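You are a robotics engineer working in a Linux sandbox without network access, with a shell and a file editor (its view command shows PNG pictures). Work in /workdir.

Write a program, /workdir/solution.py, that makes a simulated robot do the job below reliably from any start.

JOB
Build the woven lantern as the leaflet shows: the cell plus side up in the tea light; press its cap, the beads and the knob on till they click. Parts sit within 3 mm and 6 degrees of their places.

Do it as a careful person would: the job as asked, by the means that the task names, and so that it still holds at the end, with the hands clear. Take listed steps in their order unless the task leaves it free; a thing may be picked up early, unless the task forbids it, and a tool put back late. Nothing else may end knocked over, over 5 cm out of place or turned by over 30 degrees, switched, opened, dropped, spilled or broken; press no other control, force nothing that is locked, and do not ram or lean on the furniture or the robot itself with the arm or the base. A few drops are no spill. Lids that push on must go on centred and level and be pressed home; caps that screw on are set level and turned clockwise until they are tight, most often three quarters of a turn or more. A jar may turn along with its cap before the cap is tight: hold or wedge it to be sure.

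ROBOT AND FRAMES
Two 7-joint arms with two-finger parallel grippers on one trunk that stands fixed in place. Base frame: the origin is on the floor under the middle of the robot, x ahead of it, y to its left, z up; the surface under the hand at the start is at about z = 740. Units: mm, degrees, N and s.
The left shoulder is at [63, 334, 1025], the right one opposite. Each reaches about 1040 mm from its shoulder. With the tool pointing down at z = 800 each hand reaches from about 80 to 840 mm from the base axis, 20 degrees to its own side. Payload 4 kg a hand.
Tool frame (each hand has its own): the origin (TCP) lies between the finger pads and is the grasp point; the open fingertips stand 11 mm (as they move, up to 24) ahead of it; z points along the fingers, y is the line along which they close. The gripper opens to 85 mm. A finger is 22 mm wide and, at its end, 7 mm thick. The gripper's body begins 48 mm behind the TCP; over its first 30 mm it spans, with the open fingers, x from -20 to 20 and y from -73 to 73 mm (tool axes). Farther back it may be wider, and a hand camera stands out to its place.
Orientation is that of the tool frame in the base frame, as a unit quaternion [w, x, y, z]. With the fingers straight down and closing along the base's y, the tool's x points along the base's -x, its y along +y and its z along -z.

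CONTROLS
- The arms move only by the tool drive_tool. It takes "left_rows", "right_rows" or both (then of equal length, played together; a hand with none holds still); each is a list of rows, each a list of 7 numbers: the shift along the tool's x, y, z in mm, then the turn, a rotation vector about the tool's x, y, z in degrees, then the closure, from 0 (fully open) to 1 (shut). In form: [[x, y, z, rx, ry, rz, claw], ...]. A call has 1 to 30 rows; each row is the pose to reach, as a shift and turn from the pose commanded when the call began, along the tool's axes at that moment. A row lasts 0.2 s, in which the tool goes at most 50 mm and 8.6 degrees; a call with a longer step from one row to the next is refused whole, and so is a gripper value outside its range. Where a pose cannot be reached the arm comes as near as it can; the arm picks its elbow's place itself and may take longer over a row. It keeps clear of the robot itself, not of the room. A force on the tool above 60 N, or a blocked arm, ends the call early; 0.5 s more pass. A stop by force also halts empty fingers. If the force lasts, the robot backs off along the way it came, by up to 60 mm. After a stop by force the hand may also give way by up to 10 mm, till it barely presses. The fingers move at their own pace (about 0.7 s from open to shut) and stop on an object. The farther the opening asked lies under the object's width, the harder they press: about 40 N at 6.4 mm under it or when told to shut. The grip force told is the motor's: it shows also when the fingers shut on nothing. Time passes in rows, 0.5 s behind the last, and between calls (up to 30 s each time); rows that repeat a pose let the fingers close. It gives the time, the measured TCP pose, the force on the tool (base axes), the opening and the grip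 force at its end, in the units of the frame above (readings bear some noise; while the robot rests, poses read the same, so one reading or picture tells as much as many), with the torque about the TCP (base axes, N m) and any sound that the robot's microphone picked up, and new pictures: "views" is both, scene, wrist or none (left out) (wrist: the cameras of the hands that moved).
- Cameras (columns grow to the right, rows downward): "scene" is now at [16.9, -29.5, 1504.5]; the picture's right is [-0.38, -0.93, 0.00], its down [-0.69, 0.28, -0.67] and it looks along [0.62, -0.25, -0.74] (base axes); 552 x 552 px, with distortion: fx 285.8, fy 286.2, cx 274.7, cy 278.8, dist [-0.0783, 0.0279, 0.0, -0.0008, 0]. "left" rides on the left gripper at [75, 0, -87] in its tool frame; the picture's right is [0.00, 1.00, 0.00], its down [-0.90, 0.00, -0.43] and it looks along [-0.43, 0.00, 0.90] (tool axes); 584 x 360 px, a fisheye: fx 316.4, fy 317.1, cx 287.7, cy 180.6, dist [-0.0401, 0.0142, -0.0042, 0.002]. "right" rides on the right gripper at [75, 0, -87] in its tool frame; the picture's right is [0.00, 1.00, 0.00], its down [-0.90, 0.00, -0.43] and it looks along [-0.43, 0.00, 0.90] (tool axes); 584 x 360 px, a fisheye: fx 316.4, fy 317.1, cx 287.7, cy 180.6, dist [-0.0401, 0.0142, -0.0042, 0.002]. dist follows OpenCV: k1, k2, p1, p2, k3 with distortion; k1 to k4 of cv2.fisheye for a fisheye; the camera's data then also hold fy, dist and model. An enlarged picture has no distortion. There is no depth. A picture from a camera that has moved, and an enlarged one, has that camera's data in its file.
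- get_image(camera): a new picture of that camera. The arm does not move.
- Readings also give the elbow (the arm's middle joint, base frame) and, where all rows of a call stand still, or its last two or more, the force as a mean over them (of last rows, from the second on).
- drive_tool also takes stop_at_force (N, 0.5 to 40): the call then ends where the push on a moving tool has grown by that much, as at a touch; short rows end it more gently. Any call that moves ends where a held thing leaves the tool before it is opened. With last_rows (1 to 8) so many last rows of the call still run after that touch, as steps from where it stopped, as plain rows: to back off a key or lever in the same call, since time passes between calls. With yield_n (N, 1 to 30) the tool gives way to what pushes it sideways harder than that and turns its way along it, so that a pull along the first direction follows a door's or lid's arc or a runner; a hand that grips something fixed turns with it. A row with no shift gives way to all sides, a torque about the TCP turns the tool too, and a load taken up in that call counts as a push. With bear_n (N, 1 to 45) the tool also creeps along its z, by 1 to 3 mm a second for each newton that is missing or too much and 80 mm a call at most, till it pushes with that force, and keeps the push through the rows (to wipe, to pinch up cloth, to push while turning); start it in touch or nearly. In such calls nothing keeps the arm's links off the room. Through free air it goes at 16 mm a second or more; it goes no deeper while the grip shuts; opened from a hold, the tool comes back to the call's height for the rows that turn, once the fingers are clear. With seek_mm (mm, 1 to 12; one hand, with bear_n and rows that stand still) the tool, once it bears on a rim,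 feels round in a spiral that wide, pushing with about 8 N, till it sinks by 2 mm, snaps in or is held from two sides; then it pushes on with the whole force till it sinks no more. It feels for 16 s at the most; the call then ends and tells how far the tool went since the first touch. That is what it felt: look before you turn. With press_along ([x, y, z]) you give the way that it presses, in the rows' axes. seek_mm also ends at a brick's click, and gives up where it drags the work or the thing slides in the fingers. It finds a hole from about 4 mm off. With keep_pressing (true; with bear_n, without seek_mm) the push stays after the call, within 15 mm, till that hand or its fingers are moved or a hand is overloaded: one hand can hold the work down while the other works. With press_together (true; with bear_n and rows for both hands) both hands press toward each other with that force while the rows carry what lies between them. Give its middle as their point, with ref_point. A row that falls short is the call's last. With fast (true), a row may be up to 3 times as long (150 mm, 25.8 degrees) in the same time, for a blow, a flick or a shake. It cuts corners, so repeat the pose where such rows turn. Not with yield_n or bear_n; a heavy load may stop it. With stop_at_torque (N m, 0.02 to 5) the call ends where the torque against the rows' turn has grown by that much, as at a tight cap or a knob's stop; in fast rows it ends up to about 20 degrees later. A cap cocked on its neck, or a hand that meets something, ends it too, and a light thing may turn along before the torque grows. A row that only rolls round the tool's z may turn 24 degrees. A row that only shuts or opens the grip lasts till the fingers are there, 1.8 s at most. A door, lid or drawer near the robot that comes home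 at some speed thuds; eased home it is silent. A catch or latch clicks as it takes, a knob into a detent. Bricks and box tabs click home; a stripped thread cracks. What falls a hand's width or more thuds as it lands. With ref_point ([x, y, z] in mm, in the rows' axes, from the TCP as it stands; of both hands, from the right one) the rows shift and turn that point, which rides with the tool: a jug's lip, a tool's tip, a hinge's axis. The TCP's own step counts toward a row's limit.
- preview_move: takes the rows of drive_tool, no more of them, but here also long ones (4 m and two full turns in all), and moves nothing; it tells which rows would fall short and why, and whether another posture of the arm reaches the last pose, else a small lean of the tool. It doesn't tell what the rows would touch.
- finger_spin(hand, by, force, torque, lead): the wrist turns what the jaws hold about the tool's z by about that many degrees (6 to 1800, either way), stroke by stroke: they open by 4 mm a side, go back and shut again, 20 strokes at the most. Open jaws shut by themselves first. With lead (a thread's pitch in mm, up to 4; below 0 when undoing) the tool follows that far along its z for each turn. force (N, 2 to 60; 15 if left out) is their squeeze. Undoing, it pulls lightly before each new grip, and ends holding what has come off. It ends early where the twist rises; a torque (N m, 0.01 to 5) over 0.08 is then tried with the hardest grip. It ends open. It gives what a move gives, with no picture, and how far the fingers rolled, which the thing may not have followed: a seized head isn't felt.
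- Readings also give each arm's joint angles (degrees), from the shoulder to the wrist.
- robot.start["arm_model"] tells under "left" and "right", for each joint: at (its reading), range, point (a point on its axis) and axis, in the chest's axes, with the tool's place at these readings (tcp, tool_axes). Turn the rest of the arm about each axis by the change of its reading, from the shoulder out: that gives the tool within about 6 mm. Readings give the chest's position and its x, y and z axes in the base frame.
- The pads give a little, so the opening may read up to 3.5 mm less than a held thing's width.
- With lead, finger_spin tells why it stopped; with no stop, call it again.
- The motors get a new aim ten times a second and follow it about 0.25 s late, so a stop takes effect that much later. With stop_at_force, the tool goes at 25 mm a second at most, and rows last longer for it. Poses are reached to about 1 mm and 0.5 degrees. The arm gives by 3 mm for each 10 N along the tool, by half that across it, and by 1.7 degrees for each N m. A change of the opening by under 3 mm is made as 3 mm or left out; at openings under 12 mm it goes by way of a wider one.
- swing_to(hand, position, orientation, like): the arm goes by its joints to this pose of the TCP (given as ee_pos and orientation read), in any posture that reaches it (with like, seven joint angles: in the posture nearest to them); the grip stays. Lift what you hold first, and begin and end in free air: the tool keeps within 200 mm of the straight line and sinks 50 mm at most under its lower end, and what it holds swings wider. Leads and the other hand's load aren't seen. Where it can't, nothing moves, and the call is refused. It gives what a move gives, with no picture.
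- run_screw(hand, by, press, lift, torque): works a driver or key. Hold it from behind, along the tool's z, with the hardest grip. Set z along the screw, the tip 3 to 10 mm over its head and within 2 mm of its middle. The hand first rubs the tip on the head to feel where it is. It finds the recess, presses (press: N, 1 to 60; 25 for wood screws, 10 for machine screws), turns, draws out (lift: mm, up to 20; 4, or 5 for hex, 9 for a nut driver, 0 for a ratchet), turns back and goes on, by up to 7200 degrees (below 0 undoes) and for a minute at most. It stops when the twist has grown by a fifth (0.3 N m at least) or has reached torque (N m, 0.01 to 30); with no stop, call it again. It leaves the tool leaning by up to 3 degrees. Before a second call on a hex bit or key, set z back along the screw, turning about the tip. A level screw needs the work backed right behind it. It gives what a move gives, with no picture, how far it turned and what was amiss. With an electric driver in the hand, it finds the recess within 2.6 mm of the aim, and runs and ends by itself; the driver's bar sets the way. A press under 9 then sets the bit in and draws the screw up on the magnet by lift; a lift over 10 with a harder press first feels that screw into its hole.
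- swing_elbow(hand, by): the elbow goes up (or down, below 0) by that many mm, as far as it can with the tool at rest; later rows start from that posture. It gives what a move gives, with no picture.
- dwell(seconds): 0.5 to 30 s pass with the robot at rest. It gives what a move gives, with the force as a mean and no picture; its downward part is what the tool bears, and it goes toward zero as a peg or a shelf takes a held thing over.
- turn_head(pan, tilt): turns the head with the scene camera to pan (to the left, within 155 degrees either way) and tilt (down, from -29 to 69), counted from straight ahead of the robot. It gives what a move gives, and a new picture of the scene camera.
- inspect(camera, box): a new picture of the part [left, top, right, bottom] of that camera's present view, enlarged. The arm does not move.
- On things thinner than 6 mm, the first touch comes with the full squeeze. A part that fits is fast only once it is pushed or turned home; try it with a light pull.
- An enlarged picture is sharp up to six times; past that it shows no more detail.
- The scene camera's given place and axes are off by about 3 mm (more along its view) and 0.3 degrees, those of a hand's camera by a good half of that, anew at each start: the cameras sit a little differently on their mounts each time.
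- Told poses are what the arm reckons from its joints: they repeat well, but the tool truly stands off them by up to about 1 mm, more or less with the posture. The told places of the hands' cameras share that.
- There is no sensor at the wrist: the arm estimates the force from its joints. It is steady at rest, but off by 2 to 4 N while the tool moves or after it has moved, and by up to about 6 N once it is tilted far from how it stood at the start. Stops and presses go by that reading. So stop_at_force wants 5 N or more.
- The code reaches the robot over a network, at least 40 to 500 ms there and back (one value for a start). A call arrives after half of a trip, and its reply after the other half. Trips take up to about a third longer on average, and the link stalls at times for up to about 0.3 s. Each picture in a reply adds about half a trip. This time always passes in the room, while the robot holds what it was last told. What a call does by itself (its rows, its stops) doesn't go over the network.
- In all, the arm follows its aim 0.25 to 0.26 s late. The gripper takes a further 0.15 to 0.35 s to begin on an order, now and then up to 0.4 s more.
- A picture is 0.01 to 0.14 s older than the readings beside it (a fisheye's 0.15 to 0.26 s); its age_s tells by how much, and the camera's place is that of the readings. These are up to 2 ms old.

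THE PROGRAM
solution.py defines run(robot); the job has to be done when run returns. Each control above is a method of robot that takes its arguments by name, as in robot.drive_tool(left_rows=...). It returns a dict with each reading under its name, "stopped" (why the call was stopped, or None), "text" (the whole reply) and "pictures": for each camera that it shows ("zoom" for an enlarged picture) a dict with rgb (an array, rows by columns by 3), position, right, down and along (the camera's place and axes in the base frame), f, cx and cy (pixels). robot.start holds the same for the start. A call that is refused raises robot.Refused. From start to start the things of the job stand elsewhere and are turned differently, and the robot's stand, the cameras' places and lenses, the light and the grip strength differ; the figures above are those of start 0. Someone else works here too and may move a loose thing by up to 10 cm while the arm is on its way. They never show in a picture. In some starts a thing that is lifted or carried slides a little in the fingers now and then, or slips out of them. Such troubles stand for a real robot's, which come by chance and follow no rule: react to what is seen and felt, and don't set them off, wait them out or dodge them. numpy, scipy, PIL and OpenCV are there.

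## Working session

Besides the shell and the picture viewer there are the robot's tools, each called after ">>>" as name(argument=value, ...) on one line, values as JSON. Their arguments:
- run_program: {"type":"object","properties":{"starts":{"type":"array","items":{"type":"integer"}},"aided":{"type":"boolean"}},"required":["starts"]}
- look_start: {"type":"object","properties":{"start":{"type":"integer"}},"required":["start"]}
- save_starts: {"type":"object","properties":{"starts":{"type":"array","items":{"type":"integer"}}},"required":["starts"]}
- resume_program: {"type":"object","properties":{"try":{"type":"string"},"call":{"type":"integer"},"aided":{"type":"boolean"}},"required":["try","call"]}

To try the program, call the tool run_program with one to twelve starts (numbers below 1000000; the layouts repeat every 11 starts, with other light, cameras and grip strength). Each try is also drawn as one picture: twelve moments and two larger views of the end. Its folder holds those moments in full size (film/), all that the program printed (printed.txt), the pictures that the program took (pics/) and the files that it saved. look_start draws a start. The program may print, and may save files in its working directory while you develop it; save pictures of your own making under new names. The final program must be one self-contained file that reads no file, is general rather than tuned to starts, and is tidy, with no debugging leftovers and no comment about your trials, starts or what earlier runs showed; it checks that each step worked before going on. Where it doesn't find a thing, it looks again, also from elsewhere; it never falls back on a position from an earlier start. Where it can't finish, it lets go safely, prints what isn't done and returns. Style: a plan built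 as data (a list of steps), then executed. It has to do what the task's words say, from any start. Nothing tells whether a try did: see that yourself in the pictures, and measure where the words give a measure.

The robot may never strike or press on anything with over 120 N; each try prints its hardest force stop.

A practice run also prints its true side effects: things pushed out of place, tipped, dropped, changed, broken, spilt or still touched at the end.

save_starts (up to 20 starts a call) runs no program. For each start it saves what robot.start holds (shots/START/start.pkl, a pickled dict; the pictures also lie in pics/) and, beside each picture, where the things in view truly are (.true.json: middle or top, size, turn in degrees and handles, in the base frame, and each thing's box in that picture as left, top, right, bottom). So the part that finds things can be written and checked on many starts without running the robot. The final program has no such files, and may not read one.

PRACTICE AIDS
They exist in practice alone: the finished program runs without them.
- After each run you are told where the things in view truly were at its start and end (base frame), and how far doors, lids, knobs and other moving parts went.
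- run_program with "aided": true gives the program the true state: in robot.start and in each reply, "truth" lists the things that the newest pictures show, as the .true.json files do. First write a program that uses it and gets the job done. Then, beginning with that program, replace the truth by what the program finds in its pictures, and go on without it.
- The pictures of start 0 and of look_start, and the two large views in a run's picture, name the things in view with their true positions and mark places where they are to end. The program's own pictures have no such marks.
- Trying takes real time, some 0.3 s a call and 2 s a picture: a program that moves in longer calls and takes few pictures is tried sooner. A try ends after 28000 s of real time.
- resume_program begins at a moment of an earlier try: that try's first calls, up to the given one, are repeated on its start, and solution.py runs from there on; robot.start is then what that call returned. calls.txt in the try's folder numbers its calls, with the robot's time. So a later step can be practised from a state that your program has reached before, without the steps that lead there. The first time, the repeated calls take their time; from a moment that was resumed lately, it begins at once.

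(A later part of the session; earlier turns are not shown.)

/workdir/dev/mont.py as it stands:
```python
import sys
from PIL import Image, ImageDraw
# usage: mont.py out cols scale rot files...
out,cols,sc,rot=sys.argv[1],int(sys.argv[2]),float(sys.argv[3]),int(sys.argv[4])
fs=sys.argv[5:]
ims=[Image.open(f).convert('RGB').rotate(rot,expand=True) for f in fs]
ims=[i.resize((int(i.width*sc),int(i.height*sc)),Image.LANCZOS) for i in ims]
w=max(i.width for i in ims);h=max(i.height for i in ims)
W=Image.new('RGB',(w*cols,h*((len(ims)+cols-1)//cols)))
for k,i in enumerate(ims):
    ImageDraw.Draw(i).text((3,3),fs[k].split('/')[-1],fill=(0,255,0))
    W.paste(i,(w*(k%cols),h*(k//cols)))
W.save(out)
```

>>> run_program(starts=[11,12,13,14,15,16,17,18,19,20,21,5])

```text
start 11: the program ran to its end; ended at 23 s after 15 calls; force stops 0; side effects: none; picture: runs/006_start11/film.png
truly, at the start (base frame, mm): tea light body middle [575.0, -280.0, 747.0], turned -9.0 degrees; coin cell middle [520.0, -227.0, 756.0], turned -90.0 degrees; paper shade middle [625.0, -165.0, 775.0], turned -63.0 degrees; grooved post middle [718.0, -141.0, 812.0], turned -90.0 degrees; grooved post middle [772.0, -141.0, 812.0], turned -90.0 degrees; grooved post middle [718.0, -195.0, 812.0], turned -90.0 degrees; grooved post middle [772.0, -195.0, 812.0], turned -90.0 degrees; red woven panel middle [616.0, -627.0, 795.0], turned -90.0 degrees; blue woven panel middle [662.0, -628.0, 795.0], turned -90.0 degrees; red woven panel middle [754.0, -627.0, 795.0], turned -90.0 degrees; blue woven panel middle [708.0, -627.0, 795.0], turned -90.0 degrees; top frame middle [764.0, -377.0, 744.0], turned 2.0 degrees; red card arch middle [525.0, -627.0, 774.0], turned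 -90.0 degrees; blue card arch middle [571.0, -627.0, 778.0], turned -90.0 degrees; flame cap middle [669.0, -259.0, 755.0], turned -49.0 degrees; gold bead middle [463.0, -469.0, 749.0], turned -97.0 degrees
truly, at the end (base frame, mm): tea light body middle [575.0, -280.0, 747.0], turned -9.0 degrees; coin cell middle [520.0, -227.0, 756.0], turned -90.0 degrees; paper shade middle [625.0, -165.0, 775.0], turned -63.0 degrees; grooved post middle [718.0, -141.0, 812.0], turned -90.0 degrees; grooved post middle [772.0, -141.0, 812.0], turned -90.0 degrees; grooved post middle [718.0, -195.0, 812.0], turned -90.0 degrees; grooved post middle [772.0, -195.0, 812.0], turned -90.0 degrees; red woven panel middle [616.0, -627.0, 795.0], turned -90.0 degrees; blue woven panel middle [662.0, -628.0, 795.0], turned -90.0 degrees; red woven panel middle [754.0, -627.0, 795.0], turned -90.0 degrees; blue woven panel middle [708.0, -627.0, 795.0], turned -90.0 degrees; top frame middle [764.0, -377.0, 744.0], turned 2.0 degrees; red card arch middle [525.0, -627.0, 774.0], turned -90.0 degrees; blue card arch middle [571.0, -627.0, 778.0], turned -90.0 degrees; flame cap middle [669.0, -259.0, 755.0], turned -49.0 degrees; gold bead middle [463.0, -469.0, 749.0], turned -97.0 degrees
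[8.1, 7.1, -18.0, 106.0, 13.8, 50.0, -33.0] [ 470.6 -190.7 1030.1]

start 12: the program ran to its end; ended at 24 s after 15 calls; force stops 0; side effects: none; picture: runs/006_start12/film.png
truly, at the start (base frame, mm): tea light body middle [383.0, -488.0, 747.0], turned 124.0 degrees; coin cell middle [520.0, -277.0, 756.0], turned -90.0 degrees; paper shade middle [638.0, -217.0, 775.0], turned 109.0 degrees; grooved post middle [718.0, -190.0, 812.0], turned -90.0 degrees; grooved post middle [772.0, -190.0, 812.0], turned -90.0 degrees; grooved post middle [718.0, -244.0, 812.0], turned -90.0 degrees; grooved post middle [772.0, -244.0, 812.0], turned -90.0 degrees; red woven panel middle [617.0, -677.0, 795.0], turned -90.0 degrees; blue woven panel middle [663.0, -677.0, 795.0], turned -90.0 degrees; red woven panel middle [755.0, -677.0, 795.0], turned -90.0 degrees; blue woven panel middle [709.0, -677.0, 795.0], turned -90.0 degrees; top frame middle [772.0, -465.0, 744.0], turned -87.0 degrees; red card arch middle [525.0, -677.0, 774.0], turned -90.0 degrees; blue card arch middle [571.0, -677.0, 778.0], turned -90.0 degrees; flame cap middle [458.0, -296.0, 755.0], turned 105.0 degrees; gold bead middle [603.0, -325.0, 749.0], turned -35.0 degrees
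truly, at the end (base frame, mm): tea light body middle [383.0, -488.0, 747.0], turned 124.0 degrees; coin cell middle [520.0, -277.0, 756.0], turned -90.0 degrees; paper shade middle [638.0, -217.0, 775.0], turned 109.0 degrees; grooved post middle [718.0, -190.0, 812.0], turned -90.0 degrees; grooved post middle [772.0, -190.0, 812.0], turned -90.0 degrees; grooved post middle [718.0, -244.0, 812.0], turned -90.0 degrees; grooved post middle [772.0, -244.0, 812.0], turned -90.0 degrees; red woven panel middle [617.0, -677.0, 795.0], turned -90.0 degrees; blue woven panel middle [663.0, -677.0, 795.0], turned -90.0 degrees; red woven panel middle [755.0, -677.0, 795.0], turned -90.0 degrees; blue woven panel middle [709.0, -677.0, 795.0], turned -90.0 degrees; top frame middle [772.0, -465.0, 744.0], turned -87.0 degrees; red card arch middle [525.0, -677.0, 774.0], turned -90.0 degrees; blue card arch middle [571.0, -677.0, 778.0], turned -90.0 degrees; flame cap middle [458.0, -296.0, 755.0], turned 105.0 degrees; gold bead middle [603.0, -325.0, 749.0], turned -35.0 degrees
[23.5, 6.3, -1.1, 106.5, 10.9, 49.6, -30.3] [ 469.8 -190.1 1030.6]

start 13: the program ran to its end; ended at 21 s after 15 calls; force stops 0; side effects: none; picture: runs/006_start13/film.png
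truly, at the start (base frame, mm): tea light body middle [484.0, -157.0, 747.0], turned 40.0 degrees; coin cell middle [520.0, -227.0, 756.0], turned -90.0 degrees; paper shade middle [426.0, -375.0, 775.0], turned 24.0 degrees; grooved post middle [718.0, -141.0, 812.0], turned -90.0 degrees; grooved post middle [772.0, -141.0, 812.0], turned -90.0 degrees; grooved post middle [718.0, -195.0, 812.0], turned -90.0 degrees; grooved post middle [772.0, -195.0, 812.0], turned -90.0 degrees; red woven panel middle [616.0, -627.0, 795.0], turned -90.0 degrees; blue woven panel middle [662.0, -628.0, 795.0], turned -90.0 degrees; red woven panel middle [754.0, -627.0, 795.0], turned -90.0 degrees; blue woven panel middle [708.0, -627.0, 795.0], turned -90.0 degrees; top frame middle [777.0, -398.0, 744.0], turned -87.0 degrees; red card arch middle [525.0, -627.0, 774.0], turned -90.0 degrees; blue card arch middle [571.0, -627.0, 778.0], turned -90.0 degrees; flame cap middle [642.0, -211.0, 755.0], turned 73.0 degrees; gold bead middle [466.0, -277.0, 749.0], turned -25.0 degrees
truly, at the end (base frame, mm): tea light body middle [484.0, -157.0, 747.0], turned 40.0 degrees; coin cell middle [520.0, -227.0, 756.0], turned -90.0 degrees; paper shade middle [426.0, -375.0, 775.0], turned 24.0 degrees; grooved post middle [718.0, -141.0, 812.0], turned -90.0 degrees; grooved post middle [772.0, -141.0, 812.0], turned -90.0 degrees; grooved post middle [718.0, -195.0, 812.0], turned -90.0 degrees; grooved post middle [772.0, -195.0, 812.0], turned -90.0 degrees; red woven panel middle [616.0, -627.0, 795.0], turned -90.0 degrees; blue woven panel middle [662.0, -628.0, 795.0], turned -90.0 degrees; red woven panel middle [754.0, -627.0, 795.0], turned -90.0 degrees; blue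 woven panel middle [708.0, -627.0, 795.0], turned -90.0 degrees; top frame middle [777.0, -398.0, 744.0], turned -87.0 degrees; red card arch middle [525.0, -627.0, 774.0], turned -90.0 degrees; blue card arch middle [571.0, -627.0, 778.0], turned -90.0 degrees; flame cap middle [642.0, -211.0, 755.0], turned 73.0 degrees; gold bead middle [466.0, -277.0, 749.0], turned -25.0 degrees
[31.5, 5.9, 7.9, 107.0, 9.4, 49.0, -28.9] [ 470.  -190.1 1030. ]

start 14: the program ran to its end; ended at 27 s after 15 calls; force stops 0; side effects: none; picture: runs/006_start14/film.png
truly, at the start (base frame, mm): tea light body middle [572.0, -309.0, 747.0], turned -95.0 degrees; coin cell middle [520.0, -227.0, 756.0], turned -90.0 degrees; paper shade middle [640.0, -211.0, 775.0], turned -71.0 degrees; grooved post middle [718.0, -140.0, 812.0], turned -90.0 degrees; grooved post middle [772.0, -140.0, 812.0], turned -90.0 degrees; grooved post middle [718.0, -194.0, 812.0], turned -90.0 degrees; grooved post middle [772.0, -194.0, 812.0], turned -90.0 degrees; red woven panel middle [617.0, -627.0, 795.0], turned -90.0 degrees; blue woven panel middle [663.0, -627.0, 795.0], turned -90.0 degrees; red woven panel middle [755.0, -627.0, 795.0], turned -90.0 degrees; blue woven panel middle [709.0, -627.0, 795.0], turned -90.0 degrees; top frame middle [755.0, -481.0, 744.0], turned 161.0 degrees; red card arch middle [525.0, -627.0, 774.0], turned -90.0 degrees; blue card arch middle [571.0, -627.0, 778.0], turned -90.0 degrees; flame cap middle [489.0, -165.0, 755.0], turned 83.0 degrees; gold bead middle [493.0, -373.0, 749.0], turned -122.0 degrees
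truly, at the end (base frame, mm): tea light body middle [572.0, -309.0, 747.0], turned -95.0 degrees; coin cell middle [520.0, -227.0, 756.0], turned -90.0 degrees; paper shade middle [640.0, -211.0, 775.0], turned -71.0 degrees; grooved post middle [718.0, -140.0, 812.0], turned -90.0 degrees; grooved post middle [772.0, -140.0, 812.0], turned -90.0 degrees; grooved post middle [718.0, -194.0, 812.0], turned -90.0 degrees; grooved post middle [772.0, -194.0, 812.0], turned -90.0 degrees; red woven panel middle [617.0, -627.0, 795.0], turned -90.0 degrees; blue woven panel middle [663.0, -627.0, 795.0], turned -90.0 degrees; red woven panel middle [755.0, -627.0, 795.0], turned -90.0 degrees; blue woven panel middle [709.0, -627.0, 795.0], turned -90.0 degrees; top frame middle [755.0, -481.0, 744.0], turned 161.0 degrees; red card arch middle [525.0, -627.0, 774.0], turned -90.0 degrees; blue card arch middle [571.0, -627.0, 778.0], turned -90.0 degrees; flame cap middle [489.0, -165.0, 755.0], turned 83.0 degrees; gold bead middle [493.0, -373.0, 749.0], turned -122.0 degrees
[28.9, 6.0, 4.9, 106.9, 9.9, 49.1, -29.4] [ 469.6 -190.4 1030.6]

start 15: the program ran to its end; ended at 21 s after 15 calls; force stops 0; side effects: none; picture: runs/006_start15/film.png
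truly, at the start (base frame, mm): tea light body middle [578.0, -257.0, 747.0], turned 85.0 degrees; coin cell middle [520.0, -227.0, 756.0], turned -90.0 degrees; paper shade middle [723.0, -254.0, 775.0], turned 70.0 degrees; grooved post middle [718.0, -140.0, 812.0], turned -90.0 degrees; grooved post middle [772.0, -140.0, 812.0], turned -90.0 degrees; grooved post middle [718.0, -194.0, 812.0], turned -90.0 degrees; grooved post middle [772.0, -194.0, 812.0], turned -90.0 degrees; red woven panel middle [617.0, -627.0, 795.0], turned -90.0 degrees; blue woven panel middle [663.0, -627.0, 795.0], turned -90.0 degrees; red woven panel middle [755.0, -627.0, 795.0], turned -90.0 degrees; blue woven panel middle [709.0, -627.0, 795.0], turned -90.0 degrees; top frame middle [771.0, -367.0, 744.0], turned -86.0 degrees; red card arch middle [525.0, -627.0, 774.0], turned -90.0 degrees; blue card arch middle [571.0, -627.0, 778.0], turned -90.0 degrees; flame cap middle [421.0, -413.0, 755.0], turned -121.0 degrees; gold bead middle [738.0, -96.0, 749.0], turned 79.0 degrees
truly, at the end (base frame, mm): tea light body middle [578.0, -257.0, 747.0], turned 85.0 degrees; coin cell middle [520.0, -227.0, 756.0], turned -90.0 degrees; paper shade middle [723.0, -254.0, 775.0], turned 70.0 degrees; grooved post middle [718.0, -140.0, 812.0], turned -90.0 degrees; grooved post middle [772.0, -140.0, 812.0], turned -90.0 degrees; grooved post middle [718.0, -194.0, 812.0], turned -90.0 degrees; grooved post middle [772.0, -194.0, 812.0], turned -90.0 degrees; red woven panel middle [617.0, -627.0, 795.0], turned -90.0 degrees; blue woven panel middle [663.0, -627.0, 795.0], turned -90.0 degrees; red woven panel middle [755.0, -627.0, 795.0], turned -90.0 degrees; blue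 woven panel middle [709.0, -627.0, 795.0], turned -90.0 degrees; top frame middle [771.0, -367.0, 744.0], turned -86.0 degrees; red card arch middle [525.0, -627.0, 774.0], turned -90.0 degrees; blue card arch middle [571.0, -627.0, 778.0], turned -90.0 degrees; flame cap middle [421.0, -413.0, 755.0], turned -121.0 degrees; gold bead middle [738.0, -96.0, 749.0], turned 79.0 degrees
[20.2, 6.3, -4.8, 106.5, 11.7, 49.4, -31.1] [ 469.7 -190.1 1030.7]

start 16: the program ran to its end; ended at 21 s after 15 calls; force stops 0; side effects: none; picture: runs/006_start16/film.png
truly, at the start (base frame, mm): coin cell middle [520.0, -227.0, 756.0], turned -90.0 degrees; paper shade middle [343.0, -356.0, 775.0], turned 143.0 degrees; grooved post middle [718.0, -141.0, 812.0], turned -90.0 degrees; grooved post middle [772.0, -141.0, 812.0], turned -90.0 degrees; grooved post middle [718.0, -195.0, 812.0], turned -90.0 degrees; grooved post middle [772.0, -195.0, 812.0], turned -90.0 degrees; red woven panel middle [616.0, -627.0, 795.0], turned -90.0 degrees; blue woven panel middle [662.0, -628.0, 795.0], turned -90.0 degrees; red woven panel middle [754.0, -627.0, 795.0], turned -90.0 degrees; blue woven panel middle [708.0, -627.0, 795.0], turned -90.0 degrees; top frame middle [775.0, -404.0, 744.0], turned -87.0 degrees; red card arch middle [525.0, -627.0, 774.0], turned -90.0 degrees; blue card arch middle [571.0, -627.0, 778.0], turned -90.0 degrees; flame cap middle [493.0, -292.0, 755.0], turned 167.0 degrees; gold bead middle [486.0, -509.0, 749.0], turned -125.0 degrees; gold bead middle [747.0, -253.0, 749.0], turned 97.0 degrees
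truly, at the end (base frame, mm): tea light body middle [702.0, -305.0, 747.0], turned 15.0 degrees; coin cell middle [520.0, -227.0, 756.0], turned -90.0 degrees; paper shade middle [343.0, -356.0, 775.0], turned 143.0 degrees; grooved post middle [718.0, -141.0, 812.0], turned -90.0 degrees; grooved post middle [772.0, -141.0, 812.0], turned -90.0 degrees; grooved post middle [718.0, -195.0, 812.0], turned -90.0 degrees; grooved post middle [772.0, -195.0, 812.0], turned -90.0 degrees; red woven panel middle [616.0, -627.0, 795.0], turned -90.0 degrees; blue woven panel middle [662.0, -628.0, 795.0], turned -90.0 degrees; red woven panel middle [754.0, -627.0, 795.0], turned -90.0 degrees; blue woven panel middle [708.0, -627.0, 795.0], turned -90.0 degrees; top frame middle [775.0, -404.0, 744.0], turned -87.0 degrees; red card arch middle [525.0, -627.0, 774.0], turned -90.0 degrees; blue card arch middle [571.0, -627.0, 778.0], turned -90.0 degrees; flame cap middle [493.0, -292.0, 755.0], turned 167.0 degrees; gold bead middle [486.0, -509.0, 749.0], turned -125.0 degrees
[30.3, 5.9, 6.7, 107.2, 9.6, 48.8, -28.6] [ 469.5 -191.4 1029.6]

start 17: the program ran to its end; ended at 21 s after 15 calls; force stops 0; side effects: none; picture: runs/006_start17/film.png
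truly, at the start (base frame, mm): tea light body middle [445.0, -270.0, 747.0], turned 99.0 degrees; coin cell middle [520.0, -227.0, 756.0], turned -90.0 degrees; paper shade middle [641.0, -211.0, 775.0], turned -64.0 degrees; grooved post middle [718.0, -140.0, 812.0], turned -90.0 degrees; grooved post middle [772.0, -140.0, 812.0], turned -90.0 degrees; grooved post middle [718.0, -194.0, 812.0], turned -90.0 degrees; grooved post middle [772.0, -194.0, 812.0], turned -90.0 degrees; red woven panel middle [617.0, -627.0, 795.0], turned -90.0 degrees; blue woven panel middle [663.0, -627.0, 795.0], turned -90.0 degrees; red woven panel middle [755.0, -627.0, 795.0], turned -90.0 degrees; blue woven panel middle [709.0, -627.0, 795.0], turned -90.0 degrees; top frame middle [774.0, -411.0, 744.0], turned -84.0 degrees; red card arch middle [525.0, -627.0, 774.0], turned -90.0 degrees; blue card arch middle [571.0, -627.0, 778.0], turned -90.0 degrees; flame cap middle [669.0, -294.0, 755.0], turned -122.0 degrees; gold bead middle [487.0, -476.0, 749.0], turned -14.0 degrees
truly, at the end (base frame, mm): tea light body middle [445.0, -270.0, 747.0], turned 99.0 degrees; coin cell middle [520.0, -227.0, 756.0], turned -90.0 degrees; paper shade middle [641.0, -211.0, 775.0], turned -64.0 degrees; grooved post middle [718.0, -140.0, 812.0], turned -90.0 degrees; grooved post middle [772.0, -140.0, 812.0], turned -90.0 degrees; grooved post middle [718.0, -194.0, 812.0], turned -90.0 degrees; grooved post middle [772.0, -194.0, 812.0], turned -90.0 degrees; red woven panel middle [617.0, -627.0, 795.0], turned -90.0 degrees; blue woven panel middle [663.0, -627.0, 795.0], turned -90.0 degrees; red woven panel middle [755.0, -627.0, 795.0], turned -90.0 degrees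; blue woven panel middle [709.0, -627.0, 795.0], turned -90.0 degrees; top frame middle [774.0, -411.0, 744.0], turned -84.0 degrees; red card arch middle [525.0, -627.0, 774.0], turned -90.0 degrees; blue card arch middle [571.0, -627.0, 778.0], turned -90.0 degrees; flame cap middle [669.0, -294.0, 755.0], turned -122.0 degrees; gold bead middle [487.0, -476.0, 749.0], turned -14.0 degrees
[26.0, 6.1, 1.5, 106.8, 10.9, 49.3, -30.4] [ 469.  -190.5 1029.8]

start 18: the program ran to its end; ended at 23 s after 15 calls; force stops 0; side effects: none; picture: runs/006_start18/film.png
truly, at the start (base frame, mm): tea light body middle [455.0, -594.0, 747.0], turned -113.0 degrees; coin cell middle [520.0, -227.0, 756.0], turned -90.0 degrees; paper shade middle [752.0, -268.0, 775.0], turned 74.0 degrees; grooved post middle [718.0, -141.0, 812.0], turned -90.0 degrees; grooved post middle [772.0, -141.0, 812.0], turned -90.0 degrees; grooved post middle [718.0, -195.0, 812.0], turned -90.0 degrees; grooved post middle [772.0, -195.0, 812.0], turned -90.0 degrees; red woven panel middle [616.0, -627.0, 795.0], turned -90.0 degrees; blue woven panel middle [662.0, -628.0, 795.0], turned -90.0 degrees; red woven panel middle [754.0, -627.0, 795.0], turned -90.0 degrees; blue woven panel middle [708.0, -627.0, 795.0], turned -90.0 degrees; top frame middle [761.0, -438.0, 744.0], turned -3.0 degrees; red card arch middle [525.0, -627.0, 774.0], turned -90.0 degrees; blue card arch middle [571.0, -627.0, 778.0], turned -90.0 degrees; flame cap middle [429.0, -255.0, 755.0], turned -45.0 degrees; gold bead middle [656.0, -259.0, 749.0], turned 3.0 degrees
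truly, at the end (base frame, mm): tea light body middle [455.0, -594.0, 747.0], turned -113.0 degrees; coin cell middle [520.0, -227.0, 756.0], turned -90.0 degrees; paper shade middle [752.0, -268.0, 775.0], turned 74.0 degrees; grooved post middle [718.0, -141.0, 812.0], turned -90.0 degrees; grooved post middle [772.0, -141.0, 812.0], turned -90.0 degrees; grooved post middle [718.0, -195.0, 812.0], turned -90.0 degrees; grooved post middle [772.0, -195.0, 812.0], turned -90.0 degrees; red woven panel middle [616.0, -627.0, 795.0], turned -90.0 degrees; blue woven panel middle [662.0, -628.0, 795.0], turned -90.0 degrees; red woven panel middle [754.0, -627.0, 795.0], turned -90.0 degrees; blue woven panel middle [708.0, -627.0, 795.0], turned -90.0 degrees; top frame middle [761.0, -438.0, 744.0], turned -3.0 degrees; red card arch middle [525.0, -627.0, 774.0], turned -90.0 degrees; blue card arch middle [571.0, -627.0, 778.0], turned -90.0 degrees; flame cap middle [429.0, -255.0, 755.0], turned -45.0 degrees; gold bead middle [656.0, -259.0, 749.0], turned 3.0 degrees
[19.7, 6.2, -5.1, 106.6, 11.4, 49.3, -30.8] [ 469.7 -190.3 1030.6]

start 19: the program ran to its end; ended at 24 s after 15 calls; force stops 0; side effects: none; picture: runs/006_start19/film.png
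truly, at the start (base frame, mm): tea light body middle [721.0, -306.0, 747.0], turned -11.0 degrees; coin cell middle [520.0, -277.0, 756.0], turned -90.0 degrees; paper shade middle [604.0, -234.0, 775.0], turned -80.0 degrees; grooved post middle [718.0, -191.0, 812.0], turned -90.0 degrees; grooved post middle [772.0, -191.0, 812.0], turned -90.0 degrees; grooved post middle [718.0, -245.0, 812.0], turned -90.0 degrees; grooved post middle [772.0, -245.0, 812.0], turned -90.0 degrees; red woven panel middle [616.0, -677.0, 795.0], turned -90.0 degrees; blue woven panel middle [662.0, -678.0, 795.0], turned -90.0 degrees; red woven panel middle [754.0, -677.0, 795.0], turned -90.0 degrees; blue woven panel middle [708.0, -677.0, 795.0], turned -90.0 degrees; top frame middle [777.0, -449.0, 744.0], turned -92.0 degrees; red card arch middle [525.0, -677.0, 774.0], turned -90.0 degrees; blue card arch middle [571.0, -677.0, 778.0], turned -90.0 degrees; flame cap middle [513.0, -362.0, 755.0], turned -149.0 degrees; gold bead middle [408.0, -323.0, 749.0], turned -42.0 degrees
truly, at the end (base frame, mm): tea light body middle [721.0, -306.0, 747.0], turned -11.0 degrees; coin cell middle [520.0, -277.0, 756.0], turned -90.0 degrees; paper shade middle [604.0, -234.0, 775.0], turned -80.0 degrees; grooved post middle [718.0, -191.0, 812.0], turned -90.0 degrees; grooved post middle [772.0, -191.0, 812.0], turned -90.0 degrees; grooved post middle [718.0, -245.0, 812.0], turned -90.0 degrees; grooved post middle [772.0, -245.0, 812.0], turned -90.0 degrees; red woven panel middle [616.0, -677.0, 795.0], turned -90.0 degrees; blue woven panel middle [662.0, -678.0, 795.0], turned -90.0 degrees; red woven panel middle [754.0, -677.0, 795.0], turned -90.0 degrees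; blue woven panel middle [708.0, -677.0, 795.0], turned -90.0 degrees; top frame middle [777.0, -449.0, 744.0], turned -92.0 degrees; red card arch middle [525.0, -677.0, 774.0], turned -90.0 degrees; blue card arch middle [571.0, -677.0, 778.0], turned -90.0 degrees; flame cap middle [513.0, -362.0, 755.0], turned -149.0 degrees; gold bead middle [408.0, -323.0, 749.0], turned -42.0 degrees
[22.9, 6.0, -1.6, 106.9, 10.9, 49.0, -30.3] [ 469.5 -190.3 1030.1]

start 20: the program ran to its end; ended at 24 s after 15 calls; force stops 0; side effects: none; picture: runs/006_start20/film.png
truly, at the start (base frame, mm): tea light body middle [445.0, -526.0, 747.0], turned 82.0 degrees; coin cell middle [520.0, -227.0, 756.0], turned -90.0 degrees; paper shade middle [765.0, -318.0, 775.0], turned 152.0 degrees; grooved post middle [718.0, -140.0, 812.0], turned -90.0 degrees; grooved post middle [772.0, -140.0, 812.0], turned -90.0 degrees; grooved post middle [718.0, -194.0, 812.0], turned -90.0 degrees; grooved post middle [772.0, -194.0, 812.0], turned -90.0 degrees; red woven panel middle [617.0, -627.0, 795.0], turned -90.0 degrees; blue woven panel middle [663.0, -627.0, 795.0], turned -90.0 degrees; red woven panel middle [755.0, -627.0, 795.0], turned -90.0 degrees; blue woven panel middle [709.0, -627.0, 795.0], turned -90.0 degrees; top frame middle [759.0, -455.0, 744.0], turned -169.0 degrees; red card arch middle [525.0, -627.0, 774.0], turned -90.0 degrees; blue card arch middle [571.0, -627.0, 778.0], turned -90.0 degrees; flame cap middle [546.0, -172.0, 755.0], turned 160.0 degrees; gold bead middle [512.0, -451.0, 749.0], turned 72.0 degrees
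truly, at the end (base frame, mm): tea light body middle [445.0, -526.0, 747.0], turned 82.0 degrees; coin cell middle [520.0, -227.0, 756.0], turned -90.0 degrees; paper shade middle [765.0, -318.0, 775.0], turned 152.0 degrees; grooved post middle [718.0, -140.0, 812.0], turned -90.0 degrees; grooved post middle [772.0, -140.0, 812.0], turned -90.0 degrees; grooved post middle [718.0, -194.0, 812.0], turned -90.0 degrees; grooved post middle [772.0, -194.0, 812.0], turned -90.0 degrees; red woven panel middle [617.0, -627.0, 795.0], turned -90.0 degrees; blue woven panel middle [663.0, -627.0, 795.0], turned -90.0 degrees; red woven panel middle [755.0, -627.0, 795.0], turned -90.0 degrees; blue woven panel middle [709.0, -627.0, 795.0], turned -90.0 degrees; top frame middle [759.0, -455.0, 744.0], turned -169.0 degrees; red card arch middle [525.0, -627.0, 774.0], turned -90.0 degrees; blue card arch middle [571.0, -627.0, 778.0], turned -90.0 degrees; flame cap middle [546.0, -172.0, 755.0], turned 160.0 degrees; gold bead middle [512.0, -451.0, 749.0], turned 72.0 degrees
[27.6, 6.1, 3.4, 106.8, 10.3, 49.2, -29.7] [ 470.1 -190.1 1030.7]

start 21: the program ran to its end; ended at 24 s after 15 calls; force stops 0; side effects: none; picture: runs/006_start21/film.png
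truly, at the start (base frame, mm): tea light body middle [401.0, -251.0, 747.0], turned 68.0 degrees; coin cell middle [520.0, -227.0, 756.0], turned -90.0 degrees; paper shade middle [765.0, -317.0, 775.0], turned 21.0 degrees; grooved post middle [718.0, -140.0, 812.0], turned -90.0 degrees; grooved post middle [772.0, -140.0, 812.0], turned -90.0 degrees; grooved post middle [718.0, -194.0, 812.0], turned -90.0 degrees; grooved post middle [772.0, -194.0, 812.0], turned -90.0 degrees; red woven panel middle [617.0, -627.0, 795.0], turned -90.0 degrees; blue woven panel middle [663.0, -627.0, 795.0], turned -90.0 degrees; red woven panel middle [755.0, -627.0, 795.0], turned -90.0 degrees; blue woven panel middle [709.0, -627.0, 795.0], turned -90.0 degrees; top frame middle [768.0, -448.0, 744.0], turned -91.0 degrees; red card arch middle [525.0, -627.0, 774.0], turned -90.0 degrees; blue card arch middle [571.0, -627.0, 778.0], turned -90.0 degrees; flame cap middle [514.0, -283.0, 755.0], turned -108.0 degrees; gold bead middle [593.0, -218.0, 749.0], turned 159.0 degrees
truly, at the end (base frame, mm): tea light body middle [401.0, -251.0, 747.0], turned 68.0 degrees; coin cell middle [520.0, -227.0, 756.0], turned -90.0 degrees; paper shade middle [765.0, -317.0, 775.0], turned 21.0 degrees; grooved post middle [718.0, -140.0, 812.0], turned -90.0 degrees; grooved post middle [772.0, -140.0, 812.0], turned -90.0 degrees; grooved post middle [718.0, -194.0, 812.0], turned -90.0 degrees; grooved post middle [772.0, -194.0, 812.0], turned -90.0 degrees; red woven panel middle [617.0, -627.0, 795.0], turned -90.0 degrees; blue woven panel middle [663.0, -627.0, 795.0], turned -90.0 degrees; red woven panel middle [755.0, -627.0, 795.0], turned -90.0 degrees; blue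 woven panel middle [709.0, -627.0, 795.0], turned -90.0 degrees; top frame middle [768.0, -448.0, 744.0], turned -91.0 degrees; red card arch middle [525.0, -627.0, 774.0], turned -90.0 degrees; blue card arch middle [571.0, -627.0, 778.0], turned -90.0 degrees; flame cap middle [514.0, -283.0, 755.0], turned -108.0 degrees; gold bead middle [593.0, -218.0, 749.0], turned 159.0 degrees
[34.5, 5.9, 11.2, 107.2, 8.9, 48.9, -28.4] [ 469.2 -190.8 1029.7]

start 5: the program ran to its end; ended at 24 s after 15 calls; force stops 0; side effects: none; picture: runs/006_start5/film.png
truly, at the start (base frame, mm): tea light body middle [702.0, -305.0, 747.0], turned 15.0 degrees; coin cell middle [520.0, -227.0, 756.0], turned -90.0 degrees; paper shade middle [343.0, -356.0, 775.0], turned 143.0 degrees; grooved post middle [718.0, -140.0, 812.0], turned -90.0 degrees; grooved post middle [772.0, -140.0, 812.0], turned -90.0 degrees; grooved post middle [718.0, -194.0, 812.0], turned -90.0 degrees; grooved post middle [772.0, -194.0, 812.0], turned -90.0 degrees; red woven panel middle [617.0, -627.0, 795.0], turned -90.0 degrees; blue woven panel middle [663.0, -627.0, 795.0], turned -90.0 degrees; red woven panel middle [755.0, -627.0, 795.0], turned -90.0 degrees; blue woven panel middle [709.0, -627.0, 795.0], turned -90.0 degrees; top frame middle [775.0, -404.0, 744.0], turned -87.0 degrees; red card arch middle [525.0, -627.0, 774.0], turned -90.0 degrees; blue card arch middle [571.0, -627.0, 778.0], turned -90.0 degrees; flame cap middle [493.0, -292.0, 755.0], turned 167.0 degrees; gold bead middle [487.0, -509.0, 749.0], turned -125.0 degrees
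truly, at the end (base frame, mm): tea light body middle [702.0, -305.0, 747.0], turned 15.0 degrees; coin cell middle [520.0, -227.0, 756.0], turned -90.0 degrees; paper shade middle [343.0, -356.0, 775.0], turned 143.0 degrees; grooved post middle [718.0, -140.0, 812.0], turned -90.0 degrees; grooved post middle [772.0, -140.0, 812.0], turned -90.0 degrees; grooved post middle [718.0, -194.0, 812.0], turned -90.0 degrees; grooved post middle [772.0, -194.0, 812.0], turned -90.0 degrees; red woven panel middle [617.0, -627.0, 795.0], turned -90.0 degrees; blue woven panel middle [663.0, -627.0, 795.0], turned -90.0 degrees; red woven panel middle [755.0, -627.0, 795.0], turned -90.0 degrees; blue woven panel middle [709.0, -627.0, 795.0], turned -90.0 degrees; top frame middle [775.0, -404.0, 744.0], turned -87.0 degrees; red card arch middle [525.0, -627.0, 774.0], turned -90.0 degrees; blue card arch middle [571.0, -627.0, 778.0], turned -90.0 degrees; flame cap middle [493.0, -292.0, 755.0], turned 167.0 degrees; gold bead middle [487.0, -509.0, 749.0], turned -125.0 degrees
[19.9, 6.2, -5.2, 106.9, 11.8, 49.1, -31.1] [ 468.9 -190.  1029.8]
```

```bash
cd /workdir; ls runs; ls runs/006*/pics; python3 dev/mont.py /tmp/m.png 3 1 0 $(for d in runs/00[6-9]* runs/01[0-7]*; do ls $d/pics/*right.png | sed -n 4p; done)
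```

```text
002_start0
003_start0
004_start0
005_start0
006_start11
006_start12
006_start13
006_start14
006_start15
006_start16
006_start17
006_start18
006_start19
006_start20
006_start21
006_start5
runs/006_start11/pics:
000_left.json
000_left.png
000_right.json
000_right.png
000_scene.json
000_scene.png
004_right.json
004_right.png
006_right.json
006_right.png
010_right.json
010_right.png
013_right.json
013_right.png
017_right.json
017_right.png

runs/006_start12/pics:
000_left.json
000_left.png
000_right.json
000_right.png
000_scene.json
000_scene.png
004_right.json
004_right.png
006_right.json
006_right.png
010_right.json
010_right.png
013_right.json
013_right.png
017_right.json
017_right.png

runs/006_start13/pics:
000_left.json
000_left.png
000_right.json
000_right.png
000_scene.json
000_scene.png
004_right.json
004_right.png
006_right.json
006_right.png
009_right.json
009_right.png
013_right.json
013_right.png
017_right.json
017_right.png

runs/006_start14/pics:
000_left.json
000_left.png
000_right.json
000_right.png
000_scene.json
000_scene.png
004_right.json
004_right.png
006_right.json
006_right.png
010_right.json
010_right.png
014_right.json
014_right.png
017_right.json
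017_right.png

runs/006_start15/pics:
000_left.json
000_left.png
000_right.json
000_right.png
000_scene.json
000_scene.png
004_right.json
004_right.png
006_right.json
006_right.png
010_right.json
010_right.png
013_right.json
013_right.png
017_right.json
017_right.png

runs/006_start16/pics:
000_left.json
000_left.png
000_right.json
000_right.png
000_scene.json
000_scene.png
004_right.json
004_right.png
006_right.json
006_right.png
010_right.json
010_right.png
013_right.json
013_right.png
017_right.json
017_right.png

runs/006_start17/pics:
000_left.json
000_left.png
000_right.json
000_right.png
000_scene.json
000_scene.png
004_right.json
004_right.png
006_right.json
006_right.png
010_right.json
010_right.png
013_right.json
013_right.png
017_right.json
017_right.png

runs/006_start18/pics:
000_left.json
000_left.png
000_right.json
000_right.png
000_scene.json
000_scene.png
004_right.json
004_right.png
006_right.json
006_right.png
010_right.json
010_right.png
013_right.json
013_right.png
017_right.json
017_right.png

runs/006_start19/pics:
000_left.json
000_left.png
000_right.json
000_right.png
000_scene.json
000_scene.png
004_right.json
004_right.png
006_right.json
006_right.png
010_right.json
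010_right.png
013_right.json
013_right.png
017_right.json
017_right.png

runs/006_start20/pics:
000_left.json
000_left.png
000_right.json
000_right.png
000_scene.json
000_scene.png
004_right.json
004_right.png
006_right.json
006_right.png
010_right.json
010_right.png
013_right.json
013_right.png
017_right.json
017_right.png

runs/006_start21/pics:
000_left.json
000_left.png
000_right.json
000_right.png
000_scene.json
000_scene.png
004_right.json
004_right.png
006_right.json
006_right.png
010_right.json
010_right.png
013_right.json
013_right.png
017_right.json
017_right.png

runs/006_start5/pics:
000_left.json
000_left.png
000_right.json
000_right.png
000_scene.json
000_scene.png
004_right.json
004_right.png
006_right.json
006_right.png
010_right.json
010_right.png
013_right.json
013_right.png
017_right.json
017_right.pngls: cannot access 'runs/01[0-7]*/pics/*right.png': No such file or directory
```

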